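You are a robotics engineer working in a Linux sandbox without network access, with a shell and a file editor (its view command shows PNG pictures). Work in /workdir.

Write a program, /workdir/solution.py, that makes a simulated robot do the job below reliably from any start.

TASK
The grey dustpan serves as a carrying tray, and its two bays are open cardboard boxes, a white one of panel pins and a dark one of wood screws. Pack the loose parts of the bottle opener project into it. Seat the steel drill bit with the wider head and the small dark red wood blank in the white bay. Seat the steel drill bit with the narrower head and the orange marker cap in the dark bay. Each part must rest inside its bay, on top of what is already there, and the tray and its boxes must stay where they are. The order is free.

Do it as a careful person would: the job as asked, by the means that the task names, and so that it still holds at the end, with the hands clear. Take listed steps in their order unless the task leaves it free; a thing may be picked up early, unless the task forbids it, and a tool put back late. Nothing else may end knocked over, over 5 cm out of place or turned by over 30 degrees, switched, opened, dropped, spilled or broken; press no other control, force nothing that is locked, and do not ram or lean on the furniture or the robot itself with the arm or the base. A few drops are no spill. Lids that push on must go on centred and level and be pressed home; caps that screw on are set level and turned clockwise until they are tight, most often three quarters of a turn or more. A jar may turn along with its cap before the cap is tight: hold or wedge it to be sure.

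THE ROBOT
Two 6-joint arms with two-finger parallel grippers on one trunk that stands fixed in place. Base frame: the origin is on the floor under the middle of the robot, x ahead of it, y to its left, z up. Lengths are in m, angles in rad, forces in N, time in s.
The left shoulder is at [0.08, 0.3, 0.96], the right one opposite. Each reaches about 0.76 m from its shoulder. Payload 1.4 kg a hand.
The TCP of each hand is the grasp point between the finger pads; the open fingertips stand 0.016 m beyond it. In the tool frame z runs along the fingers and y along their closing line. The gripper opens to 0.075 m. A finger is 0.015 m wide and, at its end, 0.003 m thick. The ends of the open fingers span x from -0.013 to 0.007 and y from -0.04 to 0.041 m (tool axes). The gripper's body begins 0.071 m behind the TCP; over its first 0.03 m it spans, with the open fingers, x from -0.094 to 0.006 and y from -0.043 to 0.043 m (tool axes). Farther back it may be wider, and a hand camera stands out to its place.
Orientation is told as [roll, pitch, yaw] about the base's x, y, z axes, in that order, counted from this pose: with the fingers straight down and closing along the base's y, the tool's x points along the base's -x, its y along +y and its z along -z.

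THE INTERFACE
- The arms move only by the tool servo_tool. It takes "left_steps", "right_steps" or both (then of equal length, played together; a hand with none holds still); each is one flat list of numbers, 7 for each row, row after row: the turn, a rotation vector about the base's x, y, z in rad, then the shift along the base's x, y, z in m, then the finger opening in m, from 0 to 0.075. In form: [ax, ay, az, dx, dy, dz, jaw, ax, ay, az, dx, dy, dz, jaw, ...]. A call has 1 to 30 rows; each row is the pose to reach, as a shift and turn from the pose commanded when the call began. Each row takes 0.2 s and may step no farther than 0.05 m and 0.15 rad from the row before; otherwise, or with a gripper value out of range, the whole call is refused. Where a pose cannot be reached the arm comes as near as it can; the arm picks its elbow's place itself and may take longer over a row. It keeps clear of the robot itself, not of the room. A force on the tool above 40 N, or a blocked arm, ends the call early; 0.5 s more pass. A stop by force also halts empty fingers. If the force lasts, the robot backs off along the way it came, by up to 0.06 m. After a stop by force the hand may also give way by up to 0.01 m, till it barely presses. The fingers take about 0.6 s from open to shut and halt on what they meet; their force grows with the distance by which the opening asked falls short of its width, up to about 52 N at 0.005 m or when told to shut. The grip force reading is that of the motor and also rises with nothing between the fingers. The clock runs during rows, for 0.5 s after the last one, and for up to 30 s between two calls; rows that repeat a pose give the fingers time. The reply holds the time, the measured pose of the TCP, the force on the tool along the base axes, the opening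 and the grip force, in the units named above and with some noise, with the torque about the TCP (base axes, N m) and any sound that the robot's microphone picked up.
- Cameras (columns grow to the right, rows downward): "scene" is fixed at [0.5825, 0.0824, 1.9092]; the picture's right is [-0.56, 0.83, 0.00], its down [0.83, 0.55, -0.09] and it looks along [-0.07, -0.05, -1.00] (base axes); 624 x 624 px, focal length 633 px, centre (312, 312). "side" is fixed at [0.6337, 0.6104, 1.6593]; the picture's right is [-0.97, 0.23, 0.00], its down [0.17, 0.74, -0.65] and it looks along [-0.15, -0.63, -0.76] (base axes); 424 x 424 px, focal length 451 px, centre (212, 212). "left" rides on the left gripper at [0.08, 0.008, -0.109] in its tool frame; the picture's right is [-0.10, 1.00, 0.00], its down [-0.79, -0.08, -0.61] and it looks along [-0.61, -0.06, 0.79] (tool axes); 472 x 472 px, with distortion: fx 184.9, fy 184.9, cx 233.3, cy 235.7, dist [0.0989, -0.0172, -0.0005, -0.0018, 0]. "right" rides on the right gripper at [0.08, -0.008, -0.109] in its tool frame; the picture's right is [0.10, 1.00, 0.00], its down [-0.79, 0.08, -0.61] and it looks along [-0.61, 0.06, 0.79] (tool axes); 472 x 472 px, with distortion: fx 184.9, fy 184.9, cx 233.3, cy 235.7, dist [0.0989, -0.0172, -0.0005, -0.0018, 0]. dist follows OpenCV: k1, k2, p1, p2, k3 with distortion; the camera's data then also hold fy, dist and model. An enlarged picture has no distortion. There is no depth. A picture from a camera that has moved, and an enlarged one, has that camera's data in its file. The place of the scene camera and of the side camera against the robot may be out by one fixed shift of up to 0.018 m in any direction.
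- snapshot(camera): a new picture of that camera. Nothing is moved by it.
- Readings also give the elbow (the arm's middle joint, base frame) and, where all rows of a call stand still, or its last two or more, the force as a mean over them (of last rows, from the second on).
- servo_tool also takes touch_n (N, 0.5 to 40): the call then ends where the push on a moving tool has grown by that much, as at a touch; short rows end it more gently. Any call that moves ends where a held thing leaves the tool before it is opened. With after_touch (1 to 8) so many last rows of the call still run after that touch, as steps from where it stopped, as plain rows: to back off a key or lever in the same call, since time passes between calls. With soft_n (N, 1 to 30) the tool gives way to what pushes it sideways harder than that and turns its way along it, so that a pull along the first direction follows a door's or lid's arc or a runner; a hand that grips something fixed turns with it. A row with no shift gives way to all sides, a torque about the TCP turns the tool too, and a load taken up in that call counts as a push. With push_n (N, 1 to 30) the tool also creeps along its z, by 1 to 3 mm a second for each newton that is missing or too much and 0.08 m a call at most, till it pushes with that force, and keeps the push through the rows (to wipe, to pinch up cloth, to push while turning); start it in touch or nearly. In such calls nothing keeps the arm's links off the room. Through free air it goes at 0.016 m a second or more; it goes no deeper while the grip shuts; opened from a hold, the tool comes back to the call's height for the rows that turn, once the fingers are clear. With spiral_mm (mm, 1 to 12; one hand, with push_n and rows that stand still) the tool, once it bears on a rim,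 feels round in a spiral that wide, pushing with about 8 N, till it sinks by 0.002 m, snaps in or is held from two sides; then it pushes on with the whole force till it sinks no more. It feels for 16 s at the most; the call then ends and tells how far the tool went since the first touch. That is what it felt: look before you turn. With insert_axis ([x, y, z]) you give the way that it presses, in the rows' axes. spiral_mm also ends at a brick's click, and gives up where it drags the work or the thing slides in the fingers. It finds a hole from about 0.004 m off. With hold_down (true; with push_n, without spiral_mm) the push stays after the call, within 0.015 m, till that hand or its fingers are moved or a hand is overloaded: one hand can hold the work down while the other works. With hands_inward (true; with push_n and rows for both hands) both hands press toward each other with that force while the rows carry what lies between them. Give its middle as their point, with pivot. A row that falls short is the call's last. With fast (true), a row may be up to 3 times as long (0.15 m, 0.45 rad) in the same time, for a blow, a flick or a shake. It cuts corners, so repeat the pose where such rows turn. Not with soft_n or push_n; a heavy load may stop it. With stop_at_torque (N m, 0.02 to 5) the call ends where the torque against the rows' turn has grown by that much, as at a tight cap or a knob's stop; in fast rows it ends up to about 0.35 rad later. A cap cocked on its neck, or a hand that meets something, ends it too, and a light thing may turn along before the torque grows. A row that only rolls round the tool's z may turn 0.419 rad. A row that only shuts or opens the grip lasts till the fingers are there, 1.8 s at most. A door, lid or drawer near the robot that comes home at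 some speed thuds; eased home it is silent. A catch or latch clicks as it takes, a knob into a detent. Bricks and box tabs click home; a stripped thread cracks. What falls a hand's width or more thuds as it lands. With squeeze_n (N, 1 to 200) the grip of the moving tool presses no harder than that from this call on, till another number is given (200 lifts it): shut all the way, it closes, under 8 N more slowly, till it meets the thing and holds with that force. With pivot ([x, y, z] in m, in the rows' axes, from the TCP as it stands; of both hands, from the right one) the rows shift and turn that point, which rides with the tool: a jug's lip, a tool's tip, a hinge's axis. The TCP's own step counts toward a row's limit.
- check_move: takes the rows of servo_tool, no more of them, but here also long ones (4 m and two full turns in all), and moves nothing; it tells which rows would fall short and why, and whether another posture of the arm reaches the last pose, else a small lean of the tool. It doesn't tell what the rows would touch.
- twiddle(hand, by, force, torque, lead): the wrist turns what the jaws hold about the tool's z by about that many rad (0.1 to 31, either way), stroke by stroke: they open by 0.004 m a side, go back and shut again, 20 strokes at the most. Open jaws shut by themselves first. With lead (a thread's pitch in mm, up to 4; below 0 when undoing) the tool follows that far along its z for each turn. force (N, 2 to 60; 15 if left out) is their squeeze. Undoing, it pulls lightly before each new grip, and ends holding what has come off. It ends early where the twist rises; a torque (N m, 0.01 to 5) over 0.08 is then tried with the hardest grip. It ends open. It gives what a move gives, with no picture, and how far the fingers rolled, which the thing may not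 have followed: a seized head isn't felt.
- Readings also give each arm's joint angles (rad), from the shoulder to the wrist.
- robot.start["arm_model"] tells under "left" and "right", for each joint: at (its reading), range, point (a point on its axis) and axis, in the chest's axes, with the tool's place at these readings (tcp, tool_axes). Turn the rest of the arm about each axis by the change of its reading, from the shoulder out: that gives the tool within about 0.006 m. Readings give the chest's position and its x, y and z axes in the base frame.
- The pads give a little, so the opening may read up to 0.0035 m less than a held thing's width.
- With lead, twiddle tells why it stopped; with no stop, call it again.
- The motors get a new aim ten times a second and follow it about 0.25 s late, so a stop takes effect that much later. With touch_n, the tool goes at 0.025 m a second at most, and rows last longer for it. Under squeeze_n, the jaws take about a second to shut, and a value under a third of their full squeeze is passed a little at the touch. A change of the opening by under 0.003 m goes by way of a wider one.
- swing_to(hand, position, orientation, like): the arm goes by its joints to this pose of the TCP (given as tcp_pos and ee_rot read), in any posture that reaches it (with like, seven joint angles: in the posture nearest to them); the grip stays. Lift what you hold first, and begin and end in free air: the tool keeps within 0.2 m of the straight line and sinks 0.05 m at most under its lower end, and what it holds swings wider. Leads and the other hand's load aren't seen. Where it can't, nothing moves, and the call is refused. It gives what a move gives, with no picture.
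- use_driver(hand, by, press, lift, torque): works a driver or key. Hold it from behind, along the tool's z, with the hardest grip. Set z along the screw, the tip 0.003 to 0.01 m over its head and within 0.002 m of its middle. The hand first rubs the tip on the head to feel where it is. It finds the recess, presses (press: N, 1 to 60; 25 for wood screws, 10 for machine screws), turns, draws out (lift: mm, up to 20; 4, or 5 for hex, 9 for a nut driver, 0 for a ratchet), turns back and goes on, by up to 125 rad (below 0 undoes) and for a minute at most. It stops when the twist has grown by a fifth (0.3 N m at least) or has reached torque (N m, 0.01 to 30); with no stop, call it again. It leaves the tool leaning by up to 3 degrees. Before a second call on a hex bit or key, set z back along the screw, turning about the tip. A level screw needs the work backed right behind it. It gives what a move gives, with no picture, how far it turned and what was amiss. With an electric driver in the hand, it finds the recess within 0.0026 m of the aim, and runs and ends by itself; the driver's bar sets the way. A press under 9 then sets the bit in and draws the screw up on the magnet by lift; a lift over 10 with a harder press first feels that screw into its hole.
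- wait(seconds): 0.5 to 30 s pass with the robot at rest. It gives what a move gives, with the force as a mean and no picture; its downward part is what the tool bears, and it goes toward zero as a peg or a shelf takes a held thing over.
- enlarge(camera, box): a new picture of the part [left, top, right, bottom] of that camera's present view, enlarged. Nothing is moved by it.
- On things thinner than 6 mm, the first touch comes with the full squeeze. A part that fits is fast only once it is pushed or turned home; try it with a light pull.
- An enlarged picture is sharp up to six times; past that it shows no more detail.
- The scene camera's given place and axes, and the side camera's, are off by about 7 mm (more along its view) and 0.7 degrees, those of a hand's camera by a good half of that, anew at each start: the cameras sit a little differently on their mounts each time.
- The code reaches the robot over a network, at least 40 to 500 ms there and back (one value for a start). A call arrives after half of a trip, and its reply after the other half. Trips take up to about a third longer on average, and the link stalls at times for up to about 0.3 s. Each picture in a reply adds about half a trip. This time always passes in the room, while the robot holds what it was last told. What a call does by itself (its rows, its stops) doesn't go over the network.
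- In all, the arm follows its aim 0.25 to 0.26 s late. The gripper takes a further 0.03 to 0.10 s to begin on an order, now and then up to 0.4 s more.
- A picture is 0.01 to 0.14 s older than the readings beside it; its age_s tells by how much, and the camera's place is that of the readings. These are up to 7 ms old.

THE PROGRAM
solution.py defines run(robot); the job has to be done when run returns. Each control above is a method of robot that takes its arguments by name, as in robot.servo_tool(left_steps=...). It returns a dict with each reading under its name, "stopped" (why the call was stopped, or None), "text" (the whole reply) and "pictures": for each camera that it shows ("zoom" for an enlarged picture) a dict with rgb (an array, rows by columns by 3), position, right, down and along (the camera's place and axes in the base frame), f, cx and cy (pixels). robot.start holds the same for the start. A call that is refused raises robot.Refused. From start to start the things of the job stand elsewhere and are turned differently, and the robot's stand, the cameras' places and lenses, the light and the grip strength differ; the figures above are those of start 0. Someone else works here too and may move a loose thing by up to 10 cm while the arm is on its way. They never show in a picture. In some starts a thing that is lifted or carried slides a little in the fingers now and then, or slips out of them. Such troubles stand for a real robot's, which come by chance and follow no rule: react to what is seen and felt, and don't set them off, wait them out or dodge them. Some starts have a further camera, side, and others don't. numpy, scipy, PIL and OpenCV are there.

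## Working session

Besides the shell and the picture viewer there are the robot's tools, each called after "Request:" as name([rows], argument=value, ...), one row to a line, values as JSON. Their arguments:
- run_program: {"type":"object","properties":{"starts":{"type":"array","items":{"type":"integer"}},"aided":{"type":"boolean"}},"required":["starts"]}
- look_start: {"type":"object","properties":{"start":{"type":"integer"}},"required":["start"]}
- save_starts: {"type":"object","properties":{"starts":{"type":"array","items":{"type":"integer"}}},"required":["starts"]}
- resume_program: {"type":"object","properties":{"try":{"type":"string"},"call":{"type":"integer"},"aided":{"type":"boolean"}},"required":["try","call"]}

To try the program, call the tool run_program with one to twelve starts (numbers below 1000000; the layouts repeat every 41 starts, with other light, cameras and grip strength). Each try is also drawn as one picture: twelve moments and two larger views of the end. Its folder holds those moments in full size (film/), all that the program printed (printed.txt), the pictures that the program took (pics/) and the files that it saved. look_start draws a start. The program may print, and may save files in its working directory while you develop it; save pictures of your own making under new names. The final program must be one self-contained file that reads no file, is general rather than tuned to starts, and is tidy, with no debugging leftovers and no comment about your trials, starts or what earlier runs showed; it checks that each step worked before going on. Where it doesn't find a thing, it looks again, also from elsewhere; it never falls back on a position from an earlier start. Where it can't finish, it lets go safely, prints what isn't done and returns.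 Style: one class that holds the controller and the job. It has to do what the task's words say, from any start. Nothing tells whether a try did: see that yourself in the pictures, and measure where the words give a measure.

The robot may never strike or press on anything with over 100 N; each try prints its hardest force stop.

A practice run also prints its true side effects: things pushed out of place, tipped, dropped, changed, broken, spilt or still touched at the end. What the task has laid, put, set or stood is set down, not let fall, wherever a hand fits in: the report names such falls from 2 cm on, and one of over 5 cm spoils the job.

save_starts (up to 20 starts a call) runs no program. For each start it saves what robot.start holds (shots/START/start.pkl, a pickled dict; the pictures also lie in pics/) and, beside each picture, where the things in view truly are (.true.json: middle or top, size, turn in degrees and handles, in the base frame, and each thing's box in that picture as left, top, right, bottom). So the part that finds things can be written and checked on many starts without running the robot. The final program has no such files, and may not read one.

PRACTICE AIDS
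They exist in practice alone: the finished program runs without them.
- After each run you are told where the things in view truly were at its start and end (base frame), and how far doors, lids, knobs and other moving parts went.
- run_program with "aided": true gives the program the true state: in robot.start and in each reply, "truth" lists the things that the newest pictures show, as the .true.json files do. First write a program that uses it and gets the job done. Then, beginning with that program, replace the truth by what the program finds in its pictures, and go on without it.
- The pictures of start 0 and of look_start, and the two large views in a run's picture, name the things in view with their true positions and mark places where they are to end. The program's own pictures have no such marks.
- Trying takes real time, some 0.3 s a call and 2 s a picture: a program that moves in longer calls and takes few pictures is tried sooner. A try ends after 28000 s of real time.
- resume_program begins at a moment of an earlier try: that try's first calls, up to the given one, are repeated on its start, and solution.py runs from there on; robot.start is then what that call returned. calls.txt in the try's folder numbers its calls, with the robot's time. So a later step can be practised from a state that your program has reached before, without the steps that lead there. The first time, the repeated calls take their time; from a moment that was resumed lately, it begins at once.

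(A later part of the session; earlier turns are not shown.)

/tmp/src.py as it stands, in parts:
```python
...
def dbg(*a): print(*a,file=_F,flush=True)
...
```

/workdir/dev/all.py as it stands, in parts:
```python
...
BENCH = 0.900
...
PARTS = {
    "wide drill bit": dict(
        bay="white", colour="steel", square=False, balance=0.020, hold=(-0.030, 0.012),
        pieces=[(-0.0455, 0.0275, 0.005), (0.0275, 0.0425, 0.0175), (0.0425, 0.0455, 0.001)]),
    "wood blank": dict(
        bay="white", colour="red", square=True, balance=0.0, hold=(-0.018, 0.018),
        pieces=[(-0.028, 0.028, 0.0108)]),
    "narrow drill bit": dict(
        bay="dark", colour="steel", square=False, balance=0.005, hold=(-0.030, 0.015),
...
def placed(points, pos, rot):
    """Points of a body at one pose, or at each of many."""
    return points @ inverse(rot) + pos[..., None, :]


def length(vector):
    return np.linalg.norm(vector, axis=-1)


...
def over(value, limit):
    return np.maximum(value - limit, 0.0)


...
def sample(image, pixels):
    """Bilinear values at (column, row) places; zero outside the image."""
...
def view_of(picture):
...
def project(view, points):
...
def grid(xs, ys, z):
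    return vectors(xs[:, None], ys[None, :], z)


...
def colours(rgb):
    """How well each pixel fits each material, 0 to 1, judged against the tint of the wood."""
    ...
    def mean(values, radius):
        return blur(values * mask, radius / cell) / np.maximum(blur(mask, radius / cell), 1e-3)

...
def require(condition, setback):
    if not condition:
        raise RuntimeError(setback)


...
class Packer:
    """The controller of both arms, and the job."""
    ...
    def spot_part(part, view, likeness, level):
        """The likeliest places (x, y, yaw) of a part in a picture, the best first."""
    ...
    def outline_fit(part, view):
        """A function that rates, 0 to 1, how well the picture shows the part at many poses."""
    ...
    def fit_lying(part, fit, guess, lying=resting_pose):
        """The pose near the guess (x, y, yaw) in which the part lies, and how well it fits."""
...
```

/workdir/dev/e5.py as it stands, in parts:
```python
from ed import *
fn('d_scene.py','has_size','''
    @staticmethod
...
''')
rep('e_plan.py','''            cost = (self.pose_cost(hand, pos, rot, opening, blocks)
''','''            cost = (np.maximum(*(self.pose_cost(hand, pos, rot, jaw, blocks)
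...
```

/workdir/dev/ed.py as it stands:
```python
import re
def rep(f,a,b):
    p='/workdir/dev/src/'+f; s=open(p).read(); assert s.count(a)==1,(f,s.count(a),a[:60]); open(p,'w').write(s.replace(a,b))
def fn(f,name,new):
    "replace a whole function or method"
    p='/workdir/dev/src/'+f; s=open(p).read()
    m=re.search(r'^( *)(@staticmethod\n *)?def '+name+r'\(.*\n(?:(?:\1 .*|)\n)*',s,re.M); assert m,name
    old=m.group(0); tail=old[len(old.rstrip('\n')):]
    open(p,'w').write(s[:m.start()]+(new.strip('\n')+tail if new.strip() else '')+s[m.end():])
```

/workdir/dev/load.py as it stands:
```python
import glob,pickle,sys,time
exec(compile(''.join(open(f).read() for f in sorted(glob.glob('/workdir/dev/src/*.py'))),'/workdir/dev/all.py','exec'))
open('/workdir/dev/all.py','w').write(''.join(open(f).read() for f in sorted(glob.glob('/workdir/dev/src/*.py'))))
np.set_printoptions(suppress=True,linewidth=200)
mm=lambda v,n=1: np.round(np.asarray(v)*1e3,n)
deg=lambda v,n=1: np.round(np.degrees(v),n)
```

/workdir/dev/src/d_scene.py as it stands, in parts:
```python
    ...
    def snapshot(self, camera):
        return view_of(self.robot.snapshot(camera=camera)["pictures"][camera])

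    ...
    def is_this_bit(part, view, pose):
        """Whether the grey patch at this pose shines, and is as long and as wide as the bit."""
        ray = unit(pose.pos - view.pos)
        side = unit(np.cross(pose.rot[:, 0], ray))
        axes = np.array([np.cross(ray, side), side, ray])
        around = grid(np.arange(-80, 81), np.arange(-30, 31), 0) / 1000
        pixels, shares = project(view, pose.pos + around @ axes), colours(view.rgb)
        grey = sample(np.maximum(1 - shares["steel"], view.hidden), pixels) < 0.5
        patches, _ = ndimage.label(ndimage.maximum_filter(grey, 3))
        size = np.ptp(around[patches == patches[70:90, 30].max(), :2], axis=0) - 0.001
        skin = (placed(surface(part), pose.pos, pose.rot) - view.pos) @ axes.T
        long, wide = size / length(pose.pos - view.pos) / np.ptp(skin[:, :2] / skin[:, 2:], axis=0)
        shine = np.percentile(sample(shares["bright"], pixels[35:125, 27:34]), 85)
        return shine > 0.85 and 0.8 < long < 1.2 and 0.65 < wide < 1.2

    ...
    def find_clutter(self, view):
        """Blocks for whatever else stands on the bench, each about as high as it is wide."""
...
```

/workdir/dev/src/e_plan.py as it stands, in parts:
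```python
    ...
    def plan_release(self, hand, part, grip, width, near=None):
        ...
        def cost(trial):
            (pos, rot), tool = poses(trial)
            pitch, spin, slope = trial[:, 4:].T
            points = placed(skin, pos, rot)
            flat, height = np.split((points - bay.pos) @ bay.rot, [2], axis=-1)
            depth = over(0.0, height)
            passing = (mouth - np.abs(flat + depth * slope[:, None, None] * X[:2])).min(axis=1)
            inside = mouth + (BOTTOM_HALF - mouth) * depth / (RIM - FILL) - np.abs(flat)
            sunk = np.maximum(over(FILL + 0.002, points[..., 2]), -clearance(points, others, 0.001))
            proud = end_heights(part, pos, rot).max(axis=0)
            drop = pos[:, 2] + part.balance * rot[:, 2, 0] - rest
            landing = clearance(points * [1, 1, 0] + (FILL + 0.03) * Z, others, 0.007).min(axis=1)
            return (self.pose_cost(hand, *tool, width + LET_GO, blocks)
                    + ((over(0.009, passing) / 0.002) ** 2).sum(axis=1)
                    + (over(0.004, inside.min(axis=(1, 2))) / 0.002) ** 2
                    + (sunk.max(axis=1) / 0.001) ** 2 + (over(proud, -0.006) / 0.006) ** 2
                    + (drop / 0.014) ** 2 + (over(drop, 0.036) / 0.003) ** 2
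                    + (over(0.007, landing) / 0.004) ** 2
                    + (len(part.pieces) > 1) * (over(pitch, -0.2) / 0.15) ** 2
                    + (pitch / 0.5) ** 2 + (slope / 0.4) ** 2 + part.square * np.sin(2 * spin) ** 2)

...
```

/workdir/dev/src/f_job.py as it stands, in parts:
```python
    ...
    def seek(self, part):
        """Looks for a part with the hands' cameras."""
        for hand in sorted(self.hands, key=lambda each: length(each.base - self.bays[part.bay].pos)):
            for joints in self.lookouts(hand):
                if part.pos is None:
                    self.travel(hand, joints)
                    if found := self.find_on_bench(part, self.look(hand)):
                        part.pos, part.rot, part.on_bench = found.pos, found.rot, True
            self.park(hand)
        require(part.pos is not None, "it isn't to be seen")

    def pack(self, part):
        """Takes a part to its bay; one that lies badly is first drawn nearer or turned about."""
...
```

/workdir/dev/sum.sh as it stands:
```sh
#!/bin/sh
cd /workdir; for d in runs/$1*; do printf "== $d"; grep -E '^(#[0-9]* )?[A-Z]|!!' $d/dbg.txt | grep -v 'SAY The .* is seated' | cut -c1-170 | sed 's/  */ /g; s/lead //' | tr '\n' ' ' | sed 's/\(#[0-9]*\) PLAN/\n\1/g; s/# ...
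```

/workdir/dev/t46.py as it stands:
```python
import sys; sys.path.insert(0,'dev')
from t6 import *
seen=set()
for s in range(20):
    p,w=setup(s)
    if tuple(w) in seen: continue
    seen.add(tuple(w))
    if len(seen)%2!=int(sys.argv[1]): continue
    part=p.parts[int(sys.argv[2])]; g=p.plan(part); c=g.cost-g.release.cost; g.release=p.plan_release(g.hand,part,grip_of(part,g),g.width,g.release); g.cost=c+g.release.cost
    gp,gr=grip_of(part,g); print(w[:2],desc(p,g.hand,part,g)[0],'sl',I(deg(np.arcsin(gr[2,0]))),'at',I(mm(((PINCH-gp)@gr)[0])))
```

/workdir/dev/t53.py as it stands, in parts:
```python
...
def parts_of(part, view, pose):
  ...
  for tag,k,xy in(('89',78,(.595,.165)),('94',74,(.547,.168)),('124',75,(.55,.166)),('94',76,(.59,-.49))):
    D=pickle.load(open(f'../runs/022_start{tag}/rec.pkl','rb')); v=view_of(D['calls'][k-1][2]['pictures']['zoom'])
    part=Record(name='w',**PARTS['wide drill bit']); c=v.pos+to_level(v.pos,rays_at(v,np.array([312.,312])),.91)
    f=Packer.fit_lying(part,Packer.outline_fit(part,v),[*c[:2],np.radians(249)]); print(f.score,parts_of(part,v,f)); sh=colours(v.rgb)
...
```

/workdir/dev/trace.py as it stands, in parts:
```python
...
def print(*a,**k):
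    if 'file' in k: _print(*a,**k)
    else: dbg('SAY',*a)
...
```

View /workdir/dev/t.png

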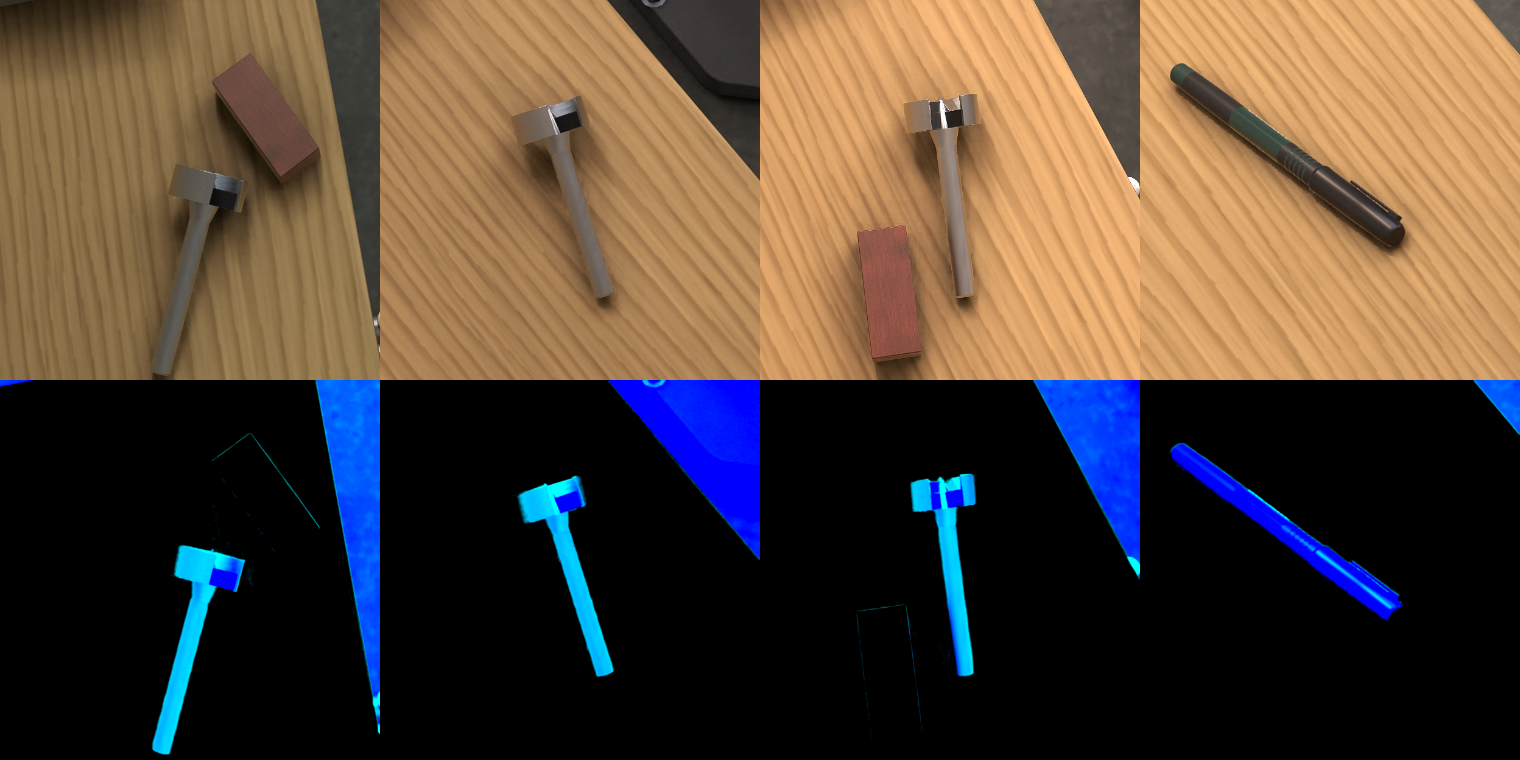

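```bash
cd /workdir/dev && cat t35.py; cat > t54.py <<'E'
from t53 import *
import re,os
out=[]
for d in sorted(glob.glob('../runs/02[12]*')+glob.glob('../runs/01[89]*'))[int(sys.argv[1])::2]:
    if not os.path.exists(d+'/rec.pkl'): continue
    D=pickle.load(open(d+'/rec.pkl','rb')); seen=[]
    for l in open(d+'/dbg.txt'):
        m=re.match(r'#(\d+) +fit (wide|narr) ([\d.]+) \[(.*?)\]',l)
        if not m or float(m[3])<.42: continue
        c=D['calls'][int(m[1])-1]; q=np.array(m[4].split(),float)
        if c[0]!='enlarge' or c[1]['camera']!='scene' or any(n==m[2] and length(q-p)<15 for n,p in seen): continue
        seen.append((m[2],q)); v=view_of(c[2]['pictures']['zoom']); part=Record(name='w',**PARTS['wide drill bit' if m[2]=='wide' else 'narrow drill bit'])
        g=Packer.spot_part(part,v,colours(v.rgb)['steel'],BENCH+.01)
        if not g: continue
        f=max((Packer.fit_lying(part,Packer.outline_fit(part,v),x) for x in g[:2]),key=lambda f:f.score)
        b=sample(colours(v.rgb)['bright'],project(v,placed(grid(np.arange(-40,25)/1000,np.arange(-3,4)/1000,0),f.pos,f.rot)))
        print(d[8:].replace('_start','/'),m[2],m[4],'%.2f'%f.score,parts_of(part,v,f),np.percentile(b,[25,50]).round(2),b.mean().round(2))
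E
(python t54.py 0 > /tmp/a.txt & python t54.py 1 > /tmp/b.txt; wait; cat /tmp/a.txt /tmp/b.txt | sort -k2,2 -k4,4n)
```

```text
# is_this_bit on recorded close-ups and hand views
from load import *
src=open('all.py').read(); import textwrap,re
body=re.search(r'    def is_this_bit.*?\n(?=\n)',src,re.S).group(0); exec(textwrap.dedent(body).replace('return shine >','return shine,long,wide #').replace('shares["bright"]','(lambda L:L-np.average(L,weights=shares["wood"]))(np.log(blur(view.rgb,1.0)[...,0]+4))'))
R={}
for f in sorted(glob.glob('rest_*.pkl')):
    for c in pickle.load(open(f,'rb')):
        if c.part.colour=='steel': c.view.rgb=c.view.rgb.astype('f'); R.setdefault((c.part.name,c.cam=='scene'),[]).append(is_this_bit(c.part,c.view,c.res))
for f in sorted(glob.glob('sizes_*.pkl')):
    for c in pickle.load(open(f,'rb')):
        c.view.rgb=c.view.rgb.astype('f'); r=is_this_bit(Record(**PARTS[c.name]),c.view,c.pose)
        if not c.real: print(c.name[:4],np.round(r,2),end='; ')
print()
for k,v in R.items(): print(k,len(v),np.round(np.min(v,0),2),np.round(np.max(v,0),2))
018/42 narr -65 -582 908 0.50 [0.37 2.32 2.89] [0.24 0.27] 0.37
019/83 narr 24 -572 908 0.52 [1.   1.23 3.  ] [0. 0.] 0.09
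019/89 narr -151 -490 908 0.43 [0.37 2.33 2.89] [0.31 0.33] 0.33
021/89 narr -151 -490 908 0.45 [0.33 1.77 2.93] [0.27 0.29] 0.29
022/89 narr -151 -490 908 0.43 [0.37 2.33 2.89] [0.31 0.33] 0.33
019/89 narr -388 -484 908 0.44 [0.49 1.75 2.94] [0.   0.09] 0.2
021/97 narr -434 -420 908 0.46 [1.   1.76 2.93] [1. 1.] 1.0
019/82 narr -152 -412 908 0.44 [0.38 1.9  2.99] [0.26 0.29] 0.3
019/86 narr -199 -411 908 0.43 [0.9  1.8  2.99] [0.26 0.36] 0.41
019/86 narr -21 -386 908 0.66 [0.36 1.5  0.69] [0. 0.] 0.08
019/88 narr -20 -381 908 0.67 [0.31 1.95 2.94] [0. 0.] 0.11
019/90 narr -29 -368 908 0.57 [0.51 1.42 1.93] [0.   0.04] 0.22
021/89 narr -25 -359 908 0.65 [0.55 1.6  0.74] [0. 0.] 0.01
022/171 narr -24 -347 908 0.70 [0.54 1.67 2.9 ] [0. 0.] 0.18
022/124 narr -30 -346 908 0.61 [0.53 1.56 0.74] [0. 0.] 0.06
019/91 narr -29 -344 908 0.63 [0.3  1.49 0.69] [0. 0.] 0.06
019/89 narr -29 -343 908 0.65 [0.6  1.6  0.74] [0. 0.] 0.01
021/99 narr -31 -341 908 0.65 [0.19 2.07 2.89] [0. 0.] 0.05
018/46 narr -3 -336 908 0.63 [0.45 1.46 0.69] [0. 0.] 0.11
019/82 narr -30 -334 908 0.65 [0.17 2.09 2.88] [0. 0.] 0.03
021/94 narr -31 -329 908 0.60 [0.37 1.53 0.69] [0. 0.] 0.03
022/94 narr -31 -329 908 0.61 [0.29 1.53 0.74] [0. 0.] 0.03
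021/96 narr -30 -327 908 0.62 [0.33 1.5  0.69] [0. 0.] 0.07
022/96 narr -30 -327 908 0.62 [0.32 1.5  0.69] [0. 0.] 0.07
018/50 narr -36 -318 908 0.55 [0.83 1.29 2.92] [0.   0.07] 0.23
019/87 narr -37 -310 908 0.49 [1.   1.19 2.91] [0. 0.] 0.23
022/130 narr -438 -229 908 0.47 [0.3  1.77 2.92] [0. 0.] 0.1
021/130 narr -438 -228 908 0.47 [0.25 1.77 2.92] [0. 0.] 0.1
018/50 narr 4 -206 908 0.62 [1.   0.98 0.8 ] [0.58 0.73] 0.78
019/87 narr 188 -184 908 0.49 [0.45 1.4  1.97] [0.29 0.3 ] 0.33
019/84 narr -154 -182 908 0.55 [0.41 1.74 2.94] [0.14 0.18] 0.19
022/130 narr 195 -181 908 0.41 [0.   1.75 2.99] [0. 0.] 0.03
021/130 narr 195 -180 908 0.41 [0.   1.75 2.99] [0. 0.] 0.03
022/171 narr 190 -145 908 0.46 [0.32 1.37 2.92] [0.23 0.25] 0.26
021/99 narr 14 -121 908 0.64 [1.   1.02 0.94] [0.58 0.81] 0.79
019/89 narr 14 -120 908 0.56 [1.   1.03 0.9 ] [0.47 0.58] 0.67
021/89 narr 14 -120 908 0.56 [1.   1.03 0.9 ] [0.47 0.58] 0.67
022/89 narr 13 -120 908 0.56 [1.   1.02 0.9 ] [0.46 0.58] 0.67
021/97 narr 13 -119 908 0.70 [1.   1.   0.89] [0.56 0.86] 0.8
019/82 narr 13 -118 908 0.63 [1.   1.02 0.89] [0.48 0.63] 0.71
019/85 narr 10 -118 908 0.63 [1.   1.   0.91] [0.6  0.84] 0.8
019/87 narr 12 -118 908 0.65 [1.   0.99 0.86] [0.59 0.85] 0.8
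019/90 narr 9 -118 908 0.63 [1.   1.01 0.89] [0.61 0.95] 0.83
018/42 narr 12 -117 908 0.62 [1.   1.01 0.89] [0.58 0.71] 0.75
019/86 narr 11 -117 908 0.65 [1.  1.  0.9] [0.59 0.88] 0.8
018/46 narr 11 -116 908 0.65 [1.   0.98 0.85] [0.59 0.76] 0.77
019/83 narr 11 -116 908 0.65 [1.   0.99 0.89] [0.59 0.71] 0.76
019/84 narr 11 -116 908 0.56 [1.   0.98 0.9 ] [0.57 0.73] 0.77
019/88 narr 11 -116 908 0.64 [1.  1.  0.9] [0.54 0.8 ] 0.76
019/91 narr 11 -116 908 0.63 [1.   0.98 0.84] [0.55 0.68] 0.75
022/124 narr 11 -116 908 0.59 [1.   0.98 0.85] [0.49 0.6 ] 0.7
022/171 narr 13 -116 908 0.62 [1.   0.99 0.8 ] [0.59 0.66] 0.76
018/50 narr 10 -115 908 0.69 [1.   0.98 0.86] [0.56 0.81] 0.77
021/130 narr 10 -115 908 0.62 [1.   0.99 0.89] [0.61 0.85] 0.8
021/94 narr 12 -115 908 0.67 [1.   0.99 0.8 ] [0.53 0.63] 0.73
022/130 narr 10 -115 908 0.62 [1.   0.99 0.89] [0.61 0.85] 0.8
022/94 narr 12 -115 908 0.66 [1.   0.99 0.8 ] [0.53 0.61] 0.71
021/96 narr 12 -114 908 0.65 [1.   0.99 0.84] [0.59 0.73] 0.77
022/96 narr 12 -114 908 0.65 [1.   0.99 0.84] [0.58 0.74] 0.78
018/42 narr -29 -100 908 0.64 [1.   1.   0.85] [0.44 0.58] 0.67
018/46 narr -35 -96 908 0.67 [1.   0.99 0.86] [0.47 0.91] 0.75
019/84 narr -30 274 908 0.62 [1.   1.02 1.51] [0.75 0.8 ] 0.83
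022/94 narr -72 330 908 0.58 [0.84 1.   1.52] [0.74 0.76] 0.76
022/89 narr -75 333 908 0.55 [0.81 1.38 2.98] [0.72 0.77] 0.76
019/83 narr -156 414 908 0.43 [0.27 1.76 2.93] [0.22 0.24] 0.24
019/83 narr 15 502 908 0.41 [0.97 1.79 2.91] [0.93 0.95] 0.94
021/94 narr -207 683 908 0.46 [0.29 1.75 2.93] [0.   0.11] 0.13
022/94 narr -207 683 908 0.46 [0.29 1.75 2.93] [0.   0.12] 0.13
018/46 narr 12 771 908 0.44 [1.   1.78 2.97] [1. 1.] 1.0
019/83 wide 7 -688 913 0.54 [1.   1.55 1.64] [0. 0.] 0.01
022/124 wide -6 -678 913 0.44 [0.44 1.76 1.68] [0.38 0.4 ] 0.4
021/97 wide -432 -533 913 0.42 [1.   1.75 1.71] [0.98 1.  ] 0.98
019/88 wide -22 -494 913 0.60 [0.29 1.95 1.67] [0. 0.] 0.11
019/90 wide -33 -483 913 0.48 [0.57 1.38 1.21] [0.   0.08] 0.23
022/171 wide -23 -460 913 0.52 [0.54 1.39 1.71] [0.   0.05] 0.24
021/99 wide -33 -458 913 0.59 [0.19 2.07 1.65] [0. 0.] 0.06
022/124 wide -34 -446 913 0.55 [1.   1.53 0.39] [0.   0.01] 0.06
022/94 wide -31 -443 913 0.49 [0.35 1.54 0.39] [0. 0.] 0.13
021/94 wide -32 -442 913 0.50 [0.35 1.54 0.39] [0. 0.] 0.14
018/46 wide -32 -440 913 0.57 [0.5  1.42 0.42] [0. 0.] 0.11
021/99 wide 14 -234 913 0.51 [1.   1.02 0.51] [0.59 0.76] 0.78
019/90 wide 7 -233 913 0.50 [1.   1.   0.48] [0.61 0.94] 0.83
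021/97 wide 14 -233 913 0.52 [1.   1.01 0.51] [0.57 0.87] 0.79
019/85 wide 9 -232 913 0.47 [1.   0.99 0.49] [0.6  0.69] 0.77
019/89 wide 14 -232 913 0.49 [1.   1.02 0.51] [0.46 0.61] 0.67
021/89 wide 14 -232 913 0.50 [1.   1.02 0.51] [0.46 0.6 ] 0.67
022/89 wide 14 -232 913 0.50 [1.   1.02 0.51] [0.46 0.6 ] 0.67
019/84 wide 11 -230 913 0.44 [1.   0.97 0.52] [0.54 0.65] 0.68
019/87 wide 11 -230 913 0.55 [1.   0.99 0.49] [0.62 0.91] 0.81
019/82 wide 13 -229 913 0.52 [1.   0.99 0.51] [0.48 0.62] 0.71
019/86 wide 10 -229 913 0.53 [1.   1.   0.51] [0.61 0.95] 0.83
018/42 wide 13 -228 913 0.46 [1.   0.99 0.51] [0.59 0.72] 0.76
022/171 wide 15 -228 913 0.48 [1.   0.99 0.45] [0.58 0.68] 0.76
019/88 wide 10 -227 913 0.51 [1.   0.99 0.51] [0.56 0.84] 0.76
019/91 wide 12 -227 913 0.50 [1.   0.99 0.48] [0.55 0.68] 0.75
021/130 wide 8 -227 913 0.49 [1.   0.97 0.51] [0.62 0.85] 0.81
022/130 wide 8 -227 913 0.49 [1.   0.97 0.51] [0.61 0.88] 0.81
018/50 wide 8 -226 913 0.54 [1.   0.98 0.49] [0.6  0.87] 0.78
019/83 wide 11 -226 913 0.50 [1.   0.98 0.51] [0.61 0.71] 0.76
022/124 wide 11 -226 913 0.47 [1.   0.98 0.51] [0.49 0.6 ] 0.7
021/94 wide 12 -225 913 0.54 [1.   0.99 0.46] [0.54 0.69] 0.75
022/94 wide 12 -225 913 0.54 [1.   0.99 0.46] [0.55 0.7 ] 0.75
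018/46 wide 12 -224 913 0.53 [1.   0.98 0.48] [0.58 0.79] 0.78
021/96 wide 12 -224 913 0.50 [1.   0.97 0.48] [0.59 0.73] 0.78
022/96 wide 12 -224 913 0.50 [1.   0.97 0.48] [0.59 0.74] 0.78
018/50 wide -33 156 913 0.65 [1.   0.97 0.84] [0.75 0.86] 0.88
019/84 wide -35 156 913 0.64 [1.   1.   0.86] [0.83 0.99] 0.93
019/86 wide -37 157 913 0.59 [1.   1.   0.84] [0.73 0.88] 0.86
022/96 wide -34 157 913 0.60 [1.   0.99 0.85] [0.72 0.83] 0.84
018/42 wide -37 158 913 0.65 [1.   1.01 0.9 ] [0.73 0.83] 0.85
018/46 wide -34 158 913 0.64 [1.   1.   0.86] [0.74 0.91] 0.88
019/83 wide -36 158 913 0.64 [1.   1.   0.87] [0.73 0.83] 0.85
019/85 wide -35 158 913 0.59 [1.   1.01 0.83] [0.85 1.  ] 0.93
019/87 wide -35 158 913 0.63 [1.   1.01 0.89] [0.78 0.93] 0.9
019/88 wide -37 158 913 0.60 [1.   1.01 0.88] [0.65 0.79] 0.82
019/90 wide -37 158 913 0.59 [1.   1.02 0.85] [0.81 0.96] 0.91
019/91 wide -36 158 913 0.64 [1.   1.   0.88] [0.71 0.81] 0.84
021/130 wide -37 158 913 0.59 [1.   1.01 0.84] [0.7  0.89] 0.86
021/96 wide -34 158 913 0.60 [1.   0.99 0.85] [0.72 0.83] 0.84
021/97 wide -37 158 913 0.59 [1.   1.01 0.83] [0.77 0.94] 0.9
022/130 wide -37 158 913 0.59 [1.   1.01 0.84] [0.7 0.9] 0.86
022/171 wide -38 158 913 0.71 [1.   0.99 0.92] [0.79 0.93] 0.89
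019/82 wide -35 159 913 0.63 [1.   1.01 0.9 ] [0.7  0.84] 0.84
021/94 wide -34 159 913 0.63 [1.   1.   0.87] [0.7  0.79] 0.84
022/94 wide -34 159 913 0.63 [1.   1.   0.87] [0.7  0.79] 0.84
022/124 wide -34 160 913 0.59 [1.   1.01 0.89] [0.7  0.78] 0.82
019/89 wide -38 161 913 0.65 [1.   1.03 0.91] [0.71 0.87] 0.85
021/89 wide -38 161 913 0.65 [1.   1.03 0.91] [0.71 0.87] 0.85
021/99 wide -37 161 913 0.59 [1.   1.04 0.9 ] [0.72 0.83] 0.86
022/89 wide -38 161 913 0.64 [1.   1.03 0.91] [0.71 0.87] 0.85
022/89 wide -76 215 913 0.60 [0.85 1.35 1.7 ] [0.75 0.8 ] 0.79
022/124 wide -70 216 913 0.66 [0.88 0.99 0.86] [0.74 0.8 ] 0.77
022/94 wide -73 218 913 0.67 [0.84 1.   0.89] [0.74 0.76] 0.76
019/83 wide -158 299 913 0.43 [0.14 1.75 1.67] [0.07 0.09] 0.09
021/94 wide -208 570 913 0.44 [0.29 1.77 1.67] [0.   0.12] 0.14
022/94 wide -207 570 913 0.44 [0.29 1.77 1.67] [0.   0.12] 0.13
```

```bash
cd /workdir/dev && cat > e6.py <<'E'
from ed import *
rep('d_scene.py','ndimage.label(ndimage.maximum_filter(grey, 3))','ndimage.label(ndimage.maximum_filter(ndimage.minimum_filter(grey, 3), 5))')
rep('d_scene.py','''        shine = np.percentile(sample(shares["bright"], pixels[35:125, 27:34]), 85)
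        return shine > 0.85 and''','''        shine = sample(shares["bright"], pixels[50:105, 27:34]).mean()
        return shine > 0.42 and''')
rep('d_scene.py','Whether the grey patch at this pose shines, and is as long and as wide as the bit.','Whether the grey patch at this pose is as pale, as long and as wide as the bit.')
rep('f_job.py','''        require(part.pos is not None, "it isn't to be seen")
''','''        require(part.pos is not None, "it isn't to be seen")
        self.find_clutter(self.snapshot("scene"))
''')
E
python e6.py; sed -i "s/\.replace('shares\[\"bright\"\]'.*$/)/" t35.py; python t35.py; python - <<'E'
from load import *
D=pickle.load(open(f'../runs/022_start89/rec.pkl','rb')); v=view_of(D['calls'][77][2]['pictures']['zoom']); print(D['calls'][77][1])
part=Record(name='w',**PARTS['wide drill bit']); g=Packer.spot_part(part,v,colours(v.rgb)['steel'],BENCH+.01)
f=Packer.fit_lying(part,Packer.outline_fit(part,v),g[0]); print(f.score,Packer.is_this_bit(part,v,f))
E
```

```text
wide [0.77 0.97 0.46]; wide [0.14 1.4  1.69]; narr [0.14 1.38 2.96]; wide [0.74 0.99 0.49]; wide [0.17 1.36 0.46]; narr [0.16 1.52 0.78]; narr [0.04 1.51 0.73]; wide [0.75 0.97 0.48]; wide [0.2  1.38 1.13]; wide [0.31 0.94 1.34]; narr [0.19 1.49 0.84]; narr [0.09 1.48 0.69]; narr [0.34 1.36 1.98]; 
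('wide drill bit', True) 18 [0.83 0.97 0.8 ] [0.92 1.02 0.9 ]
('narrow drill bit', True) 18 [0.74 0.97 0.8 ] [0.82 1.   0.9 ]
('wide drill bit', False) 36 [0.69 0.95 0.81] [0.82 1.03 1.  ]
('narrow drill bit', False) 36 [0.61 0.97 0.77] [0.84 1.01 1.04]
{'camera': 'scene', 'box': [147, 462, 309, 624]}
0.6033685748581774 False
```

```bash
cd /workdir/dev && cat > e6.py <<'E'
from ed import *
rep('d_scene.py','grey = sample(np.maximum(1 - shares["steel"], view.hidden), pixels) < 0.5','grey = sample(shares["steel"] * (1 - view.hidden), pixels) > 0.5')
rep('e_plan.py','''                    + ((over(0.009, passing) / 0.002) ** 2).sum(axis=1)
''','''                    + ((over(0.009, passing) / 0.002) ** 2).sum(axis=1)
                    + (over(0.005, passing.min(axis=1)) / 0.0008) ** 2
''')
E
python e6.py; python t35.py; cd ..; (python dev/t46.py 0 0 > /tmp/a.txt & python dev/t46.py 1 0 > /tmp/b.txt; wait; grep -h -- -0.05 /tmp/a.txt /tmp/b.txt); dev/mk.sh dev/trace.py; sed -n '/PLAN wood/,/SEATED wood/p' runs/022_start124/dbg.txt
```

```text
wide [0.77 0.97 0.46]; wide [0.14 1.03 0.43]; narr [0.14 1.03 0.75]; wide [0.74 0.99 0.49]; wide [0.17 1.36 0.46]; narr [0.16 1.52 0.78]; narr [0.04 1.51 0.73]; wide [0.75 0.97 0.48]; wide [0.2  1.38 0.46]; wide [0.31 0.94 1.34]; narr [0.19 1.49 0.84]; narr [0.09 1.48 0.69]; narr [0.34 1.36 1.98]; 
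('wide drill bit', True) 18 [0.83 0.97 0.8 ] [0.92 1.02 0.9 ]
('narrow drill bit', True) 18 [0.74 0.97 0.8 ] [0.82 1.   0.9 ]
('wide drill bit', False) 36 [0.69 0.95 0.81] [0.82 1.03 1.  ]
('narrow drill bit', False) 36 [0.61 0.97 0.77] [0.84 1.01 1.04]
[ 0.62 -0.05] wide l10 gc 3 t30 grip [-2 7] [60 90 -18] | rc 15 [-3 0 -1] [-6 -20 -47] s0.32 [45 69 -147] marg [5 9] room 3 drop 38 sl [-40] at [-1]
[ 0.57 -0.05] wide l10 gc 3 t30 grip [-2 7] [103 72 -15] | rc 9 [-5 -6 -5] [16 -23 -45] s0.27 [47 77 -109] marg [6 8] room 4 drop 34 sl [-40] at [-1]
[ 0.67 -0.05] wide l10 gc 6 t39 grip [5 6] [49 75 -29] | rc 28 [0 1 5] [-9 -3 -41] s-0.16 [49 37 -140] marg [3 7] room 3 drop 38 sl [-48] at [-6]
#126 PLAN wood [-23 243 910]t0 l w56 4 17 tilt [40] [-6 0 -3] [-11 8 -14]
#127   jaw 75.0 74.7 moved [-1.3 1.2 -0.6]
#129   sight l 0.89 [0.5 0.3 -0.0] [-0.1 -0.1 0.0]
#129   fit wood 0.91 [-25 244 911] [-0.9 2.2 0.0] [1.0]
#137   steer 7 [2.5] lead [0 -1 6] 
#138   sight l 0.89 [0.3 0.1 -0.1] [0.1 -0.1 0.0]
#138   fit wood 0.87 [-24 245 911] [-0.6 2.5 0.0] [5.0]
#139   jaw 72.0 71.7 moved [0.3 1.5 -0.3]
#151   steer 12 [0.7] lead [8 0 5] 
#152   jaw 0.0 55.1 moved [-1.2 1.0 -0.8]
#155   held 0.86 0.0 [0] [-29 245 946]t2
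#155   replan 17 [-8 5 -4] [-8 11 -12]
#157   sight l 0.94 [-0.1 -0.9 -0.0] [0.0 0.0 0.0]
#158   held 0.82 0.0 [0] [82 191 1006]t20
#164   steer 5 [3.2] lead [-1 2 2] [-4 -11 983]t19
#165 NO SIGHT l
#166   held 0.93 0.0 [0] [-4 -11 983]t19
#170   steer 4 [3.6] lead [-2 -2 5] [-4 -10 946]t15
#171   jaw 62.1 62.1 moved [0.1 0.3 0.2]
#172 LETGO [-4 -10 946]t15 [-20 -9 925]t90
#177   fit wood 0.17 [-102 -256 911] [-96.9 -247.2 -7.0] [-178.9]
#177 SEATED wood [-20 -11 918] [-20 -9 925]t90
```

Request:
run_program(starts=[89,130,94,171,165], aided=true)

```text
start 89: the program ran to its end; ended at 302 s after 226 calls; force stops 0; side effects: none; picture: runs/023_start89/film.png
truly, at the start (base frame, m): 35 mm Forstner bit middle [0.638, 0.108, 0.912], turned -90.0 degrees; box of panel pins middle [0.67, -0.05, 0.93], turned -90.0 degrees; red hardwood blank middle [0.555, 0.103, 0.91], turned -64.0 degrees; 20 mm Forstner bit middle [0.683, -0.281, 0.908], turned -90.0 degrees; box of wood screws middle [0.67, -0.163, 0.93], turned -90.0 degrees; orange marker cap middle [0.571, -0.306, 0.906], turned 0.0 degrees; wax tin middle [0.682, 0.35, 0.916], turned -90.0 degrees; black marker cap middle [0.632, -0.474, 0.907], turned -167.0 degrees; wax tin lid middle [0.682, 0.35, 0.931], turned -90.0 degrees; dustpan middle [0.632, -0.101, 0.932], turned 0.0 degrees; black marker middle [0.646, -0.532, 0.906], turned -167.0 degrees; cotton rag middle [0.695, 0.558, 0.901], its own corners [[0.582, 0.647, 0.901], [0.604, 0.451, 0.901], [0.801, 0.472, 0.901], [0.779, 0.668, 0.901]], 100% lying open; top tool unit drawer middle [0.759, -0.41, 0.779], slid to 0.0 (shut 0.0, open 0.475); left finish cupboard door middle [0.561, 0.409, 0.511], turned to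 0.0 degrees (shut 0.0, open 108.0)
truly, at the end (base frame, m): 35 mm Forstner bit middle [0.688, -0.051, 0.919], turned -158.0 degrees; box of panel pins middle [0.67, -0.052, 0.93], turned -89.0 degrees; red hardwood blank middle [0.657, -0.053, 0.918], turned -96.0 degrees; 20 mm Forstner bit middle [0.69, -0.163, 0.915], turned -2.0 degrees; box of wood screws middle [0.671, -0.164, 0.93], turned -90.0 degrees; orange marker cap middle [0.655, -0.158, 0.913], turned 169.0 degrees; black marker cap middle [0.632, -0.474, 0.907], turned -167.0 degrees; wax tin lid middle [0.682, 0.35, 0.931], turned -90.0 degrees; black marker middle [0.646, -0.532, 0.906], turned -167.0 degrees; wax tin middle [0.682, 0.35, 0.916], turned -90.0 degrees
truly, parts that move: top tool unit drawer slides from 0 (shut) to 475 (open) mm: 0 at the start, 0 to 0 on the way, 0 at the end; left finish cupboard door turns from 0 (shut) to 108 (open) degrees: 0 at the start, 0 to 0 on the way, 0 at the end; second tool unit drawer slides from 0 (shut) to 475 (open) mm: 0 at the start, 0 to 0 on the way, 0 at the end; right finish cupboard door turns from 0 (shut) to 108 (open) degrees: 0 at the start, 0 to 0 on the way, 0 at the end

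start 130: the program ran to its end; ended at 395 s after 271 calls; force stops 0; side effects: none; picture: runs/023_start130/film.png
truly, at the start (base frame, m): 35 mm Forstner bit middle [0.638, 0.108, 0.912], turned -90.0 degrees; box of panel pins middle [0.67, -0.05, 0.93], turned -90.0 degrees; red hardwood blank middle [0.555, 0.103, 0.91], turned -64.0 degrees; 20 mm Forstner bit middle [0.683, -0.281, 0.908], turned -90.0 degrees; box of wood screws middle [0.67, -0.163, 0.93], turned -90.0 degrees; orange marker cap middle [0.571, -0.306, 0.906], turned 0.0 degrees; wax tin middle [0.682, 0.35, 0.916], turned -90.0 degrees; black marker cap middle [0.632, -0.474, 0.907], turned -167.0 degrees; wax tin lid middle [0.682, 0.35, 0.931], turned -90.0 degrees; dustpan middle [0.632, -0.101, 0.932], turned 0.0 degrees; black marker middle [0.646, -0.532, 0.906], turned -167.0 degrees; cotton rag middle [0.695, 0.558, 0.901], its own corners [[0.582, 0.647, 0.901], [0.604, 0.451, 0.901], [0.801, 0.472, 0.901], [0.779, 0.668, 0.901]], 100% lying open; top tool unit drawer middle [0.759, -0.41, 0.779], slid to 0.0 (shut 0.0, open 0.475); left finish cupboard door middle [0.561, 0.409, 0.511], turned to 0.0 degrees (shut 0.0, open 108.0)
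truly, at the end (base frame, m): 35 mm Forstner bit middle [0.687, -0.042, 0.919], turned 106.0 degrees; box of panel pins middle [0.67, -0.05, 0.93], turned -90.0 degrees; red hardwood blank middle [0.663, -0.033, 0.918], turned -94.0 degrees; 20 mm Forstner bit middle [0.68, -0.161, 0.915], turned 163.0 degrees; box of wood screws middle [0.67, -0.163, 0.93], turned -90.0 degrees; orange marker cap middle [0.651, -0.162, 0.913], turned -168.0 degrees; black marker cap middle [0.632, -0.474, 0.907], turned -167.0 degrees; wax tin lid middle [0.682, 0.35, 0.931], turned -90.0 degrees; black marker middle [0.646, -0.532, 0.906], turned -167.0 degrees; wax tin middle [0.682, 0.35, 0.916], turned -90.0 degrees
truly, parts that move: top tool unit drawer slides from 0 (shut) to 475 (open) mm: 0 at the start, 0 to 0 on the way, 0 at the end; left finish cupboard door turns from 0 (shut) to 108 (open) degrees: 0 at the start, 0 to 0 on the way, 0 at the end; second tool unit drawer slides from 0 (shut) to 475 (open) mm: 0 at the start, 0 to 0 on the way, 0 at the end; right finish cupboard door turns from 0 (shut) to 108 (open) degrees: 0 at the start, 0 to 0 on the way, 0 at the end

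start 94: the program ran to its end; ended at 459 s after 278 calls; force stops 0; side effects: none; picture: runs/023_start94/film.png
truly, at the start (base frame, m): 35 mm Forstner bit middle [0.588, 0.108, 0.912], turned -90.0 degrees; box of panel pins middle [0.62, -0.05, 0.93], turned -90.0 degrees; red hardwood blank middle [0.726, 0.238, 0.91], turned 179.0 degrees; 20 mm Forstner bit middle [0.633, -0.281, 0.908], turned -90.0 degrees; box of wood screws middle [0.62, -0.163, 0.93], turned -90.0 degrees; orange marker cap middle [0.521, -0.306, 0.906], turned 0.0 degrees; wax tin middle [0.632, 0.35, 0.916], turned -90.0 degrees; wax tin lid middle [0.632, 0.35, 0.931], turned -90.0 degrees; black marker cap middle [0.582, -0.474, 0.907], turned -167.0 degrees; dustpan middle [0.582, -0.101, 0.932], turned 0.0 degrees; black marker middle [0.596, -0.532, 0.906], turned -167.0 degrees; top tool unit drawer middle [0.709, -0.41, 0.779], slid to 0.0 (shut 0.0, open 0.475); cotton rag middle [0.645, 0.558, 0.901], its own corners [[0.532, 0.647, 0.901], [0.554, 0.451, 0.901], [0.751, 0.472, 0.901], [0.729, 0.668, 0.901]], 100% lying open; left finish cupboard door middle [0.511, 0.409, 0.511], turned to 0.0 degrees (shut 0.0, open 108.0); second tool unit drawer middle [0.709, -0.41, 0.635], slid to 0.0 (shut 0.0, open 0.475); battery charger middle [0.842, -0.32, 0.92], turned -90.0 degrees
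truly, at the end (base frame, m): 35 mm Forstner bit middle [0.64, -0.043, 0.919], turned 21.0 degrees; box of panel pins middle [0.621, -0.05, 0.93], turned -90.0 degrees; red hardwood blank middle [0.615, -0.036, 0.918], turned 73.0 degrees; 20 mm Forstner bit middle [0.645, -0.163, 0.915], turned -15.0 degrees; box of wood screws middle [0.621, -0.163, 0.93], turned -90.0 degrees; orange marker cap middle [0.633, -0.165, 0.913], turned 177.0 degrees; black marker cap middle [0.582, -0.474, 0.907], turned -167.0 degrees; wax tin lid middle [0.632, 0.35, 0.931], turned -90.0 degrees; wax tin middle [0.632, 0.35, 0.916], turned -90.0 degrees; black marker middle [0.596, -0.532, 0.906], turned -167.0 degrees; cotton rag middle [0.645, 0.558, 0.901], its own corners [[0.532, 0.647, 0.901], [0.554, 0.451, 0.901], [0.751, 0.472, 0.901], [0.729, 0.668, 0.901]], 100% lying open; dustpan middle [0.582, -0.101, 0.932], turned 0.0 degrees
truly, parts that move: top tool unit drawer slides from 0 (shut) to 475 (open) mm: 0 at the start, 0 to 0 on the way, 0 at the end; left finish cupboard door turns from 0 (shut) to 108 (open) degrees: 0 at the start, 0 to 0 on the way, 0 at the end; second tool unit drawer slides from 0 (shut) to 475 (open) mm: 0 at the start, 0 to 0 on the way, 0 at the end; right finish cupboard door turns from 0 (shut) to 108 (open) degrees: 0 at the start, 0 to 0 on the way, 0 at the end

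start 171: the program ran to its end; ended at 412 s after 301 calls; force stops 0; side effects: none; picture: runs/023_start171/film.png
truly, at the start (base frame, m): 35 mm Forstner bit middle [0.638, 0.108, 0.912], turned -90.0 degrees; box of panel pins middle [0.67, -0.05, 0.93], turned -90.0 degrees; red hardwood blank middle [0.555, 0.103, 0.91], turned -64.0 degrees; 20 mm Forstner bit middle [0.683, -0.281, 0.908], turned -90.0 degrees; box of wood screws middle [0.67, -0.163, 0.93], turned -90.0 degrees; orange marker cap middle [0.571, -0.306, 0.906], turned 0.0 degrees; wax tin middle [0.682, 0.35, 0.916], turned -90.0 degrees; black marker cap middle [0.632, -0.474, 0.907], turned -167.0 degrees; wax tin lid middle [0.682, 0.35, 0.931], turned -90.0 degrees; dustpan middle [0.632, -0.101, 0.932], turned 0.0 degrees; black marker middle [0.646, -0.532, 0.906], turned -167.0 degrees; top tool unit drawer middle [0.759, -0.41, 0.779], slid to 0.0 (shut 0.0, open 0.475); cotton rag middle [0.695, 0.558, 0.901], its own corners [[0.582, 0.647, 0.901], [0.604, 0.451, 0.901], [0.801, 0.472, 0.901], [0.779, 0.668, 0.901]], 100% lying open; left finish cupboard door middle [0.561, 0.409, 0.511], turned to 0.0 degrees (shut 0.0, open 108.0)
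truly, at the end (base frame, m): 35 mm Forstner bit middle [0.663, -0.048, 0.919], turned 162.0 degrees; box of panel pins middle [0.67, -0.051, 0.93], turned -89.0 degrees; red hardwood blank middle [0.687, -0.038, 0.918], turned -95.0 degrees; 20 mm Forstner bit middle [0.695, -0.168, 0.915], turned -7.0 degrees; box of wood screws middle [0.67, -0.164, 0.93], turned -89.0 degrees; orange marker cap middle [0.677, -0.163, 0.914], turned 2.0 degrees; black marker cap middle [0.632, -0.474, 0.907], turned -167.0 degrees; wax tin lid middle [0.682, 0.35, 0.931], turned -90.0 degrees; black marker middle [0.646, -0.532, 0.906], turned -167.0 degrees; wax tin middle [0.682, 0.35, 0.916], turned -90.0 degrees
truly, parts that move: top tool unit drawer slides from 0 (shut) to 475 (open) mm: 0 at the start, 0 to 0 on the way, 0 at the end; left finish cupboard door turns from 0 (shut) to 108 (open) degrees: 0 at the start, 0 to 0 on the way, 0 at the end; second tool unit drawer slides from 0 (shut) to 475 (open) mm: 0 at the start, 0 to 0 on the way, 0 at the end; right finish cupboard door turns from 0 (shut) to 108 (open) degrees: 0 at the start, 0 to 0 on the way, 0 at the end

start 165: the program ran to its end; ended at 378 s after 260 calls; force stops 0; side effects: none; picture: runs/023_start165/film.png
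truly, at the start (base frame, m): 35 mm Forstner bit middle [0.588, 0.108, 0.912], turned -90.0 degrees; box of panel pins middle [0.62, -0.05, 0.93], turned -90.0 degrees; red hardwood blank middle [0.597, 0.193, 0.91], turned 71.0 degrees; 20 mm Forstner bit middle [0.633, -0.281, 0.908], turned -90.0 degrees; box of wood screws middle [0.62, -0.163, 0.93], turned -90.0 degrees; orange marker cap middle [0.521, -0.306, 0.906], turned 0.0 degrees; wax tin middle [0.632, 0.35, 0.916], turned -90.0 degrees; wax tin lid middle [0.632, 0.35, 0.931], turned -90.0 degrees; black marker cap middle [0.582, -0.474, 0.907], turned -167.0 degrees; dustpan middle [0.582, -0.101, 0.932], turned 0.0 degrees; black marker middle [0.596, -0.532, 0.906], turned -167.0 degrees; top tool unit drawer middle [0.709, -0.41, 0.779], slid to 0.0 (shut 0.0, open 0.475); cotton rag middle [0.645, 0.558, 0.901], its own corners [[0.532, 0.647, 0.901], [0.554, 0.451, 0.901], [0.751, 0.472, 0.901], [0.729, 0.668, 0.901]], 100% lying open; left finish cupboard door middle [0.511, 0.409, 0.511], turned to 0.0 degrees (shut 0.0, open 108.0); second tool unit drawer middle [0.709, -0.41, 0.635], slid to 0.0 (shut 0.0, open 0.475); battery charger middle [0.842, -0.32, 0.92], turned -90.0 degrees
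truly, at the end (base frame, m): 35 mm Forstner bit middle [0.605, -0.052, 0.919], turned 178.0 degrees; box of panel pins middle [0.62, -0.049, 0.93], turned -89.0 degrees; red hardwood blank middle [0.632, -0.035, 0.917], turned 101.0 degrees; 20 mm Forstner bit middle [0.624, -0.171, 0.914], turned -161.0 degrees; box of wood screws middle [0.62, -0.163, 0.93], turned -90.0 degrees; orange marker cap middle [0.639, -0.16, 0.913], turned 9.0 degrees; black marker cap middle [0.582, -0.474, 0.907], turned -167.0 degrees; wax tin lid middle [0.632, 0.35, 0.931], turned -90.0 degrees; wax tin middle [0.632, 0.35, 0.916], turned -90.0 degrees; black marker middle [0.596, -0.532, 0.906], turned -167.0 degrees; cotton rag middle [0.645, 0.558, 0.901], its own corners [[0.532, 0.647, 0.901], [0.554, 0.451, 0.901], [0.751, 0.472, 0.901], [0.729, 0.668, 0.901]], 100% lying open; dustpan middle [0.582, -0.101, 0.932], turned 0.0 degrees
truly, parts that move: top tool unit drawer slides from 0 (shut) to 475 (open) mm: 0 at the start, 0 to 0 on the way, 0 at the end; left finish cupboard door turns from 0 (shut) to 108 (open) degrees: 0 at the start, 0 to 0 on the way, 0 at the end; second tool unit drawer slides from 0 (shut) to 475 (open) mm: 0 at the start, 0 to 0 on the way, 0 at the end; right finish cupboard door turns from 0 (shut) to 108 (open) degrees: 0 at the start, 0 to 0 on the way, 0 at the end
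```

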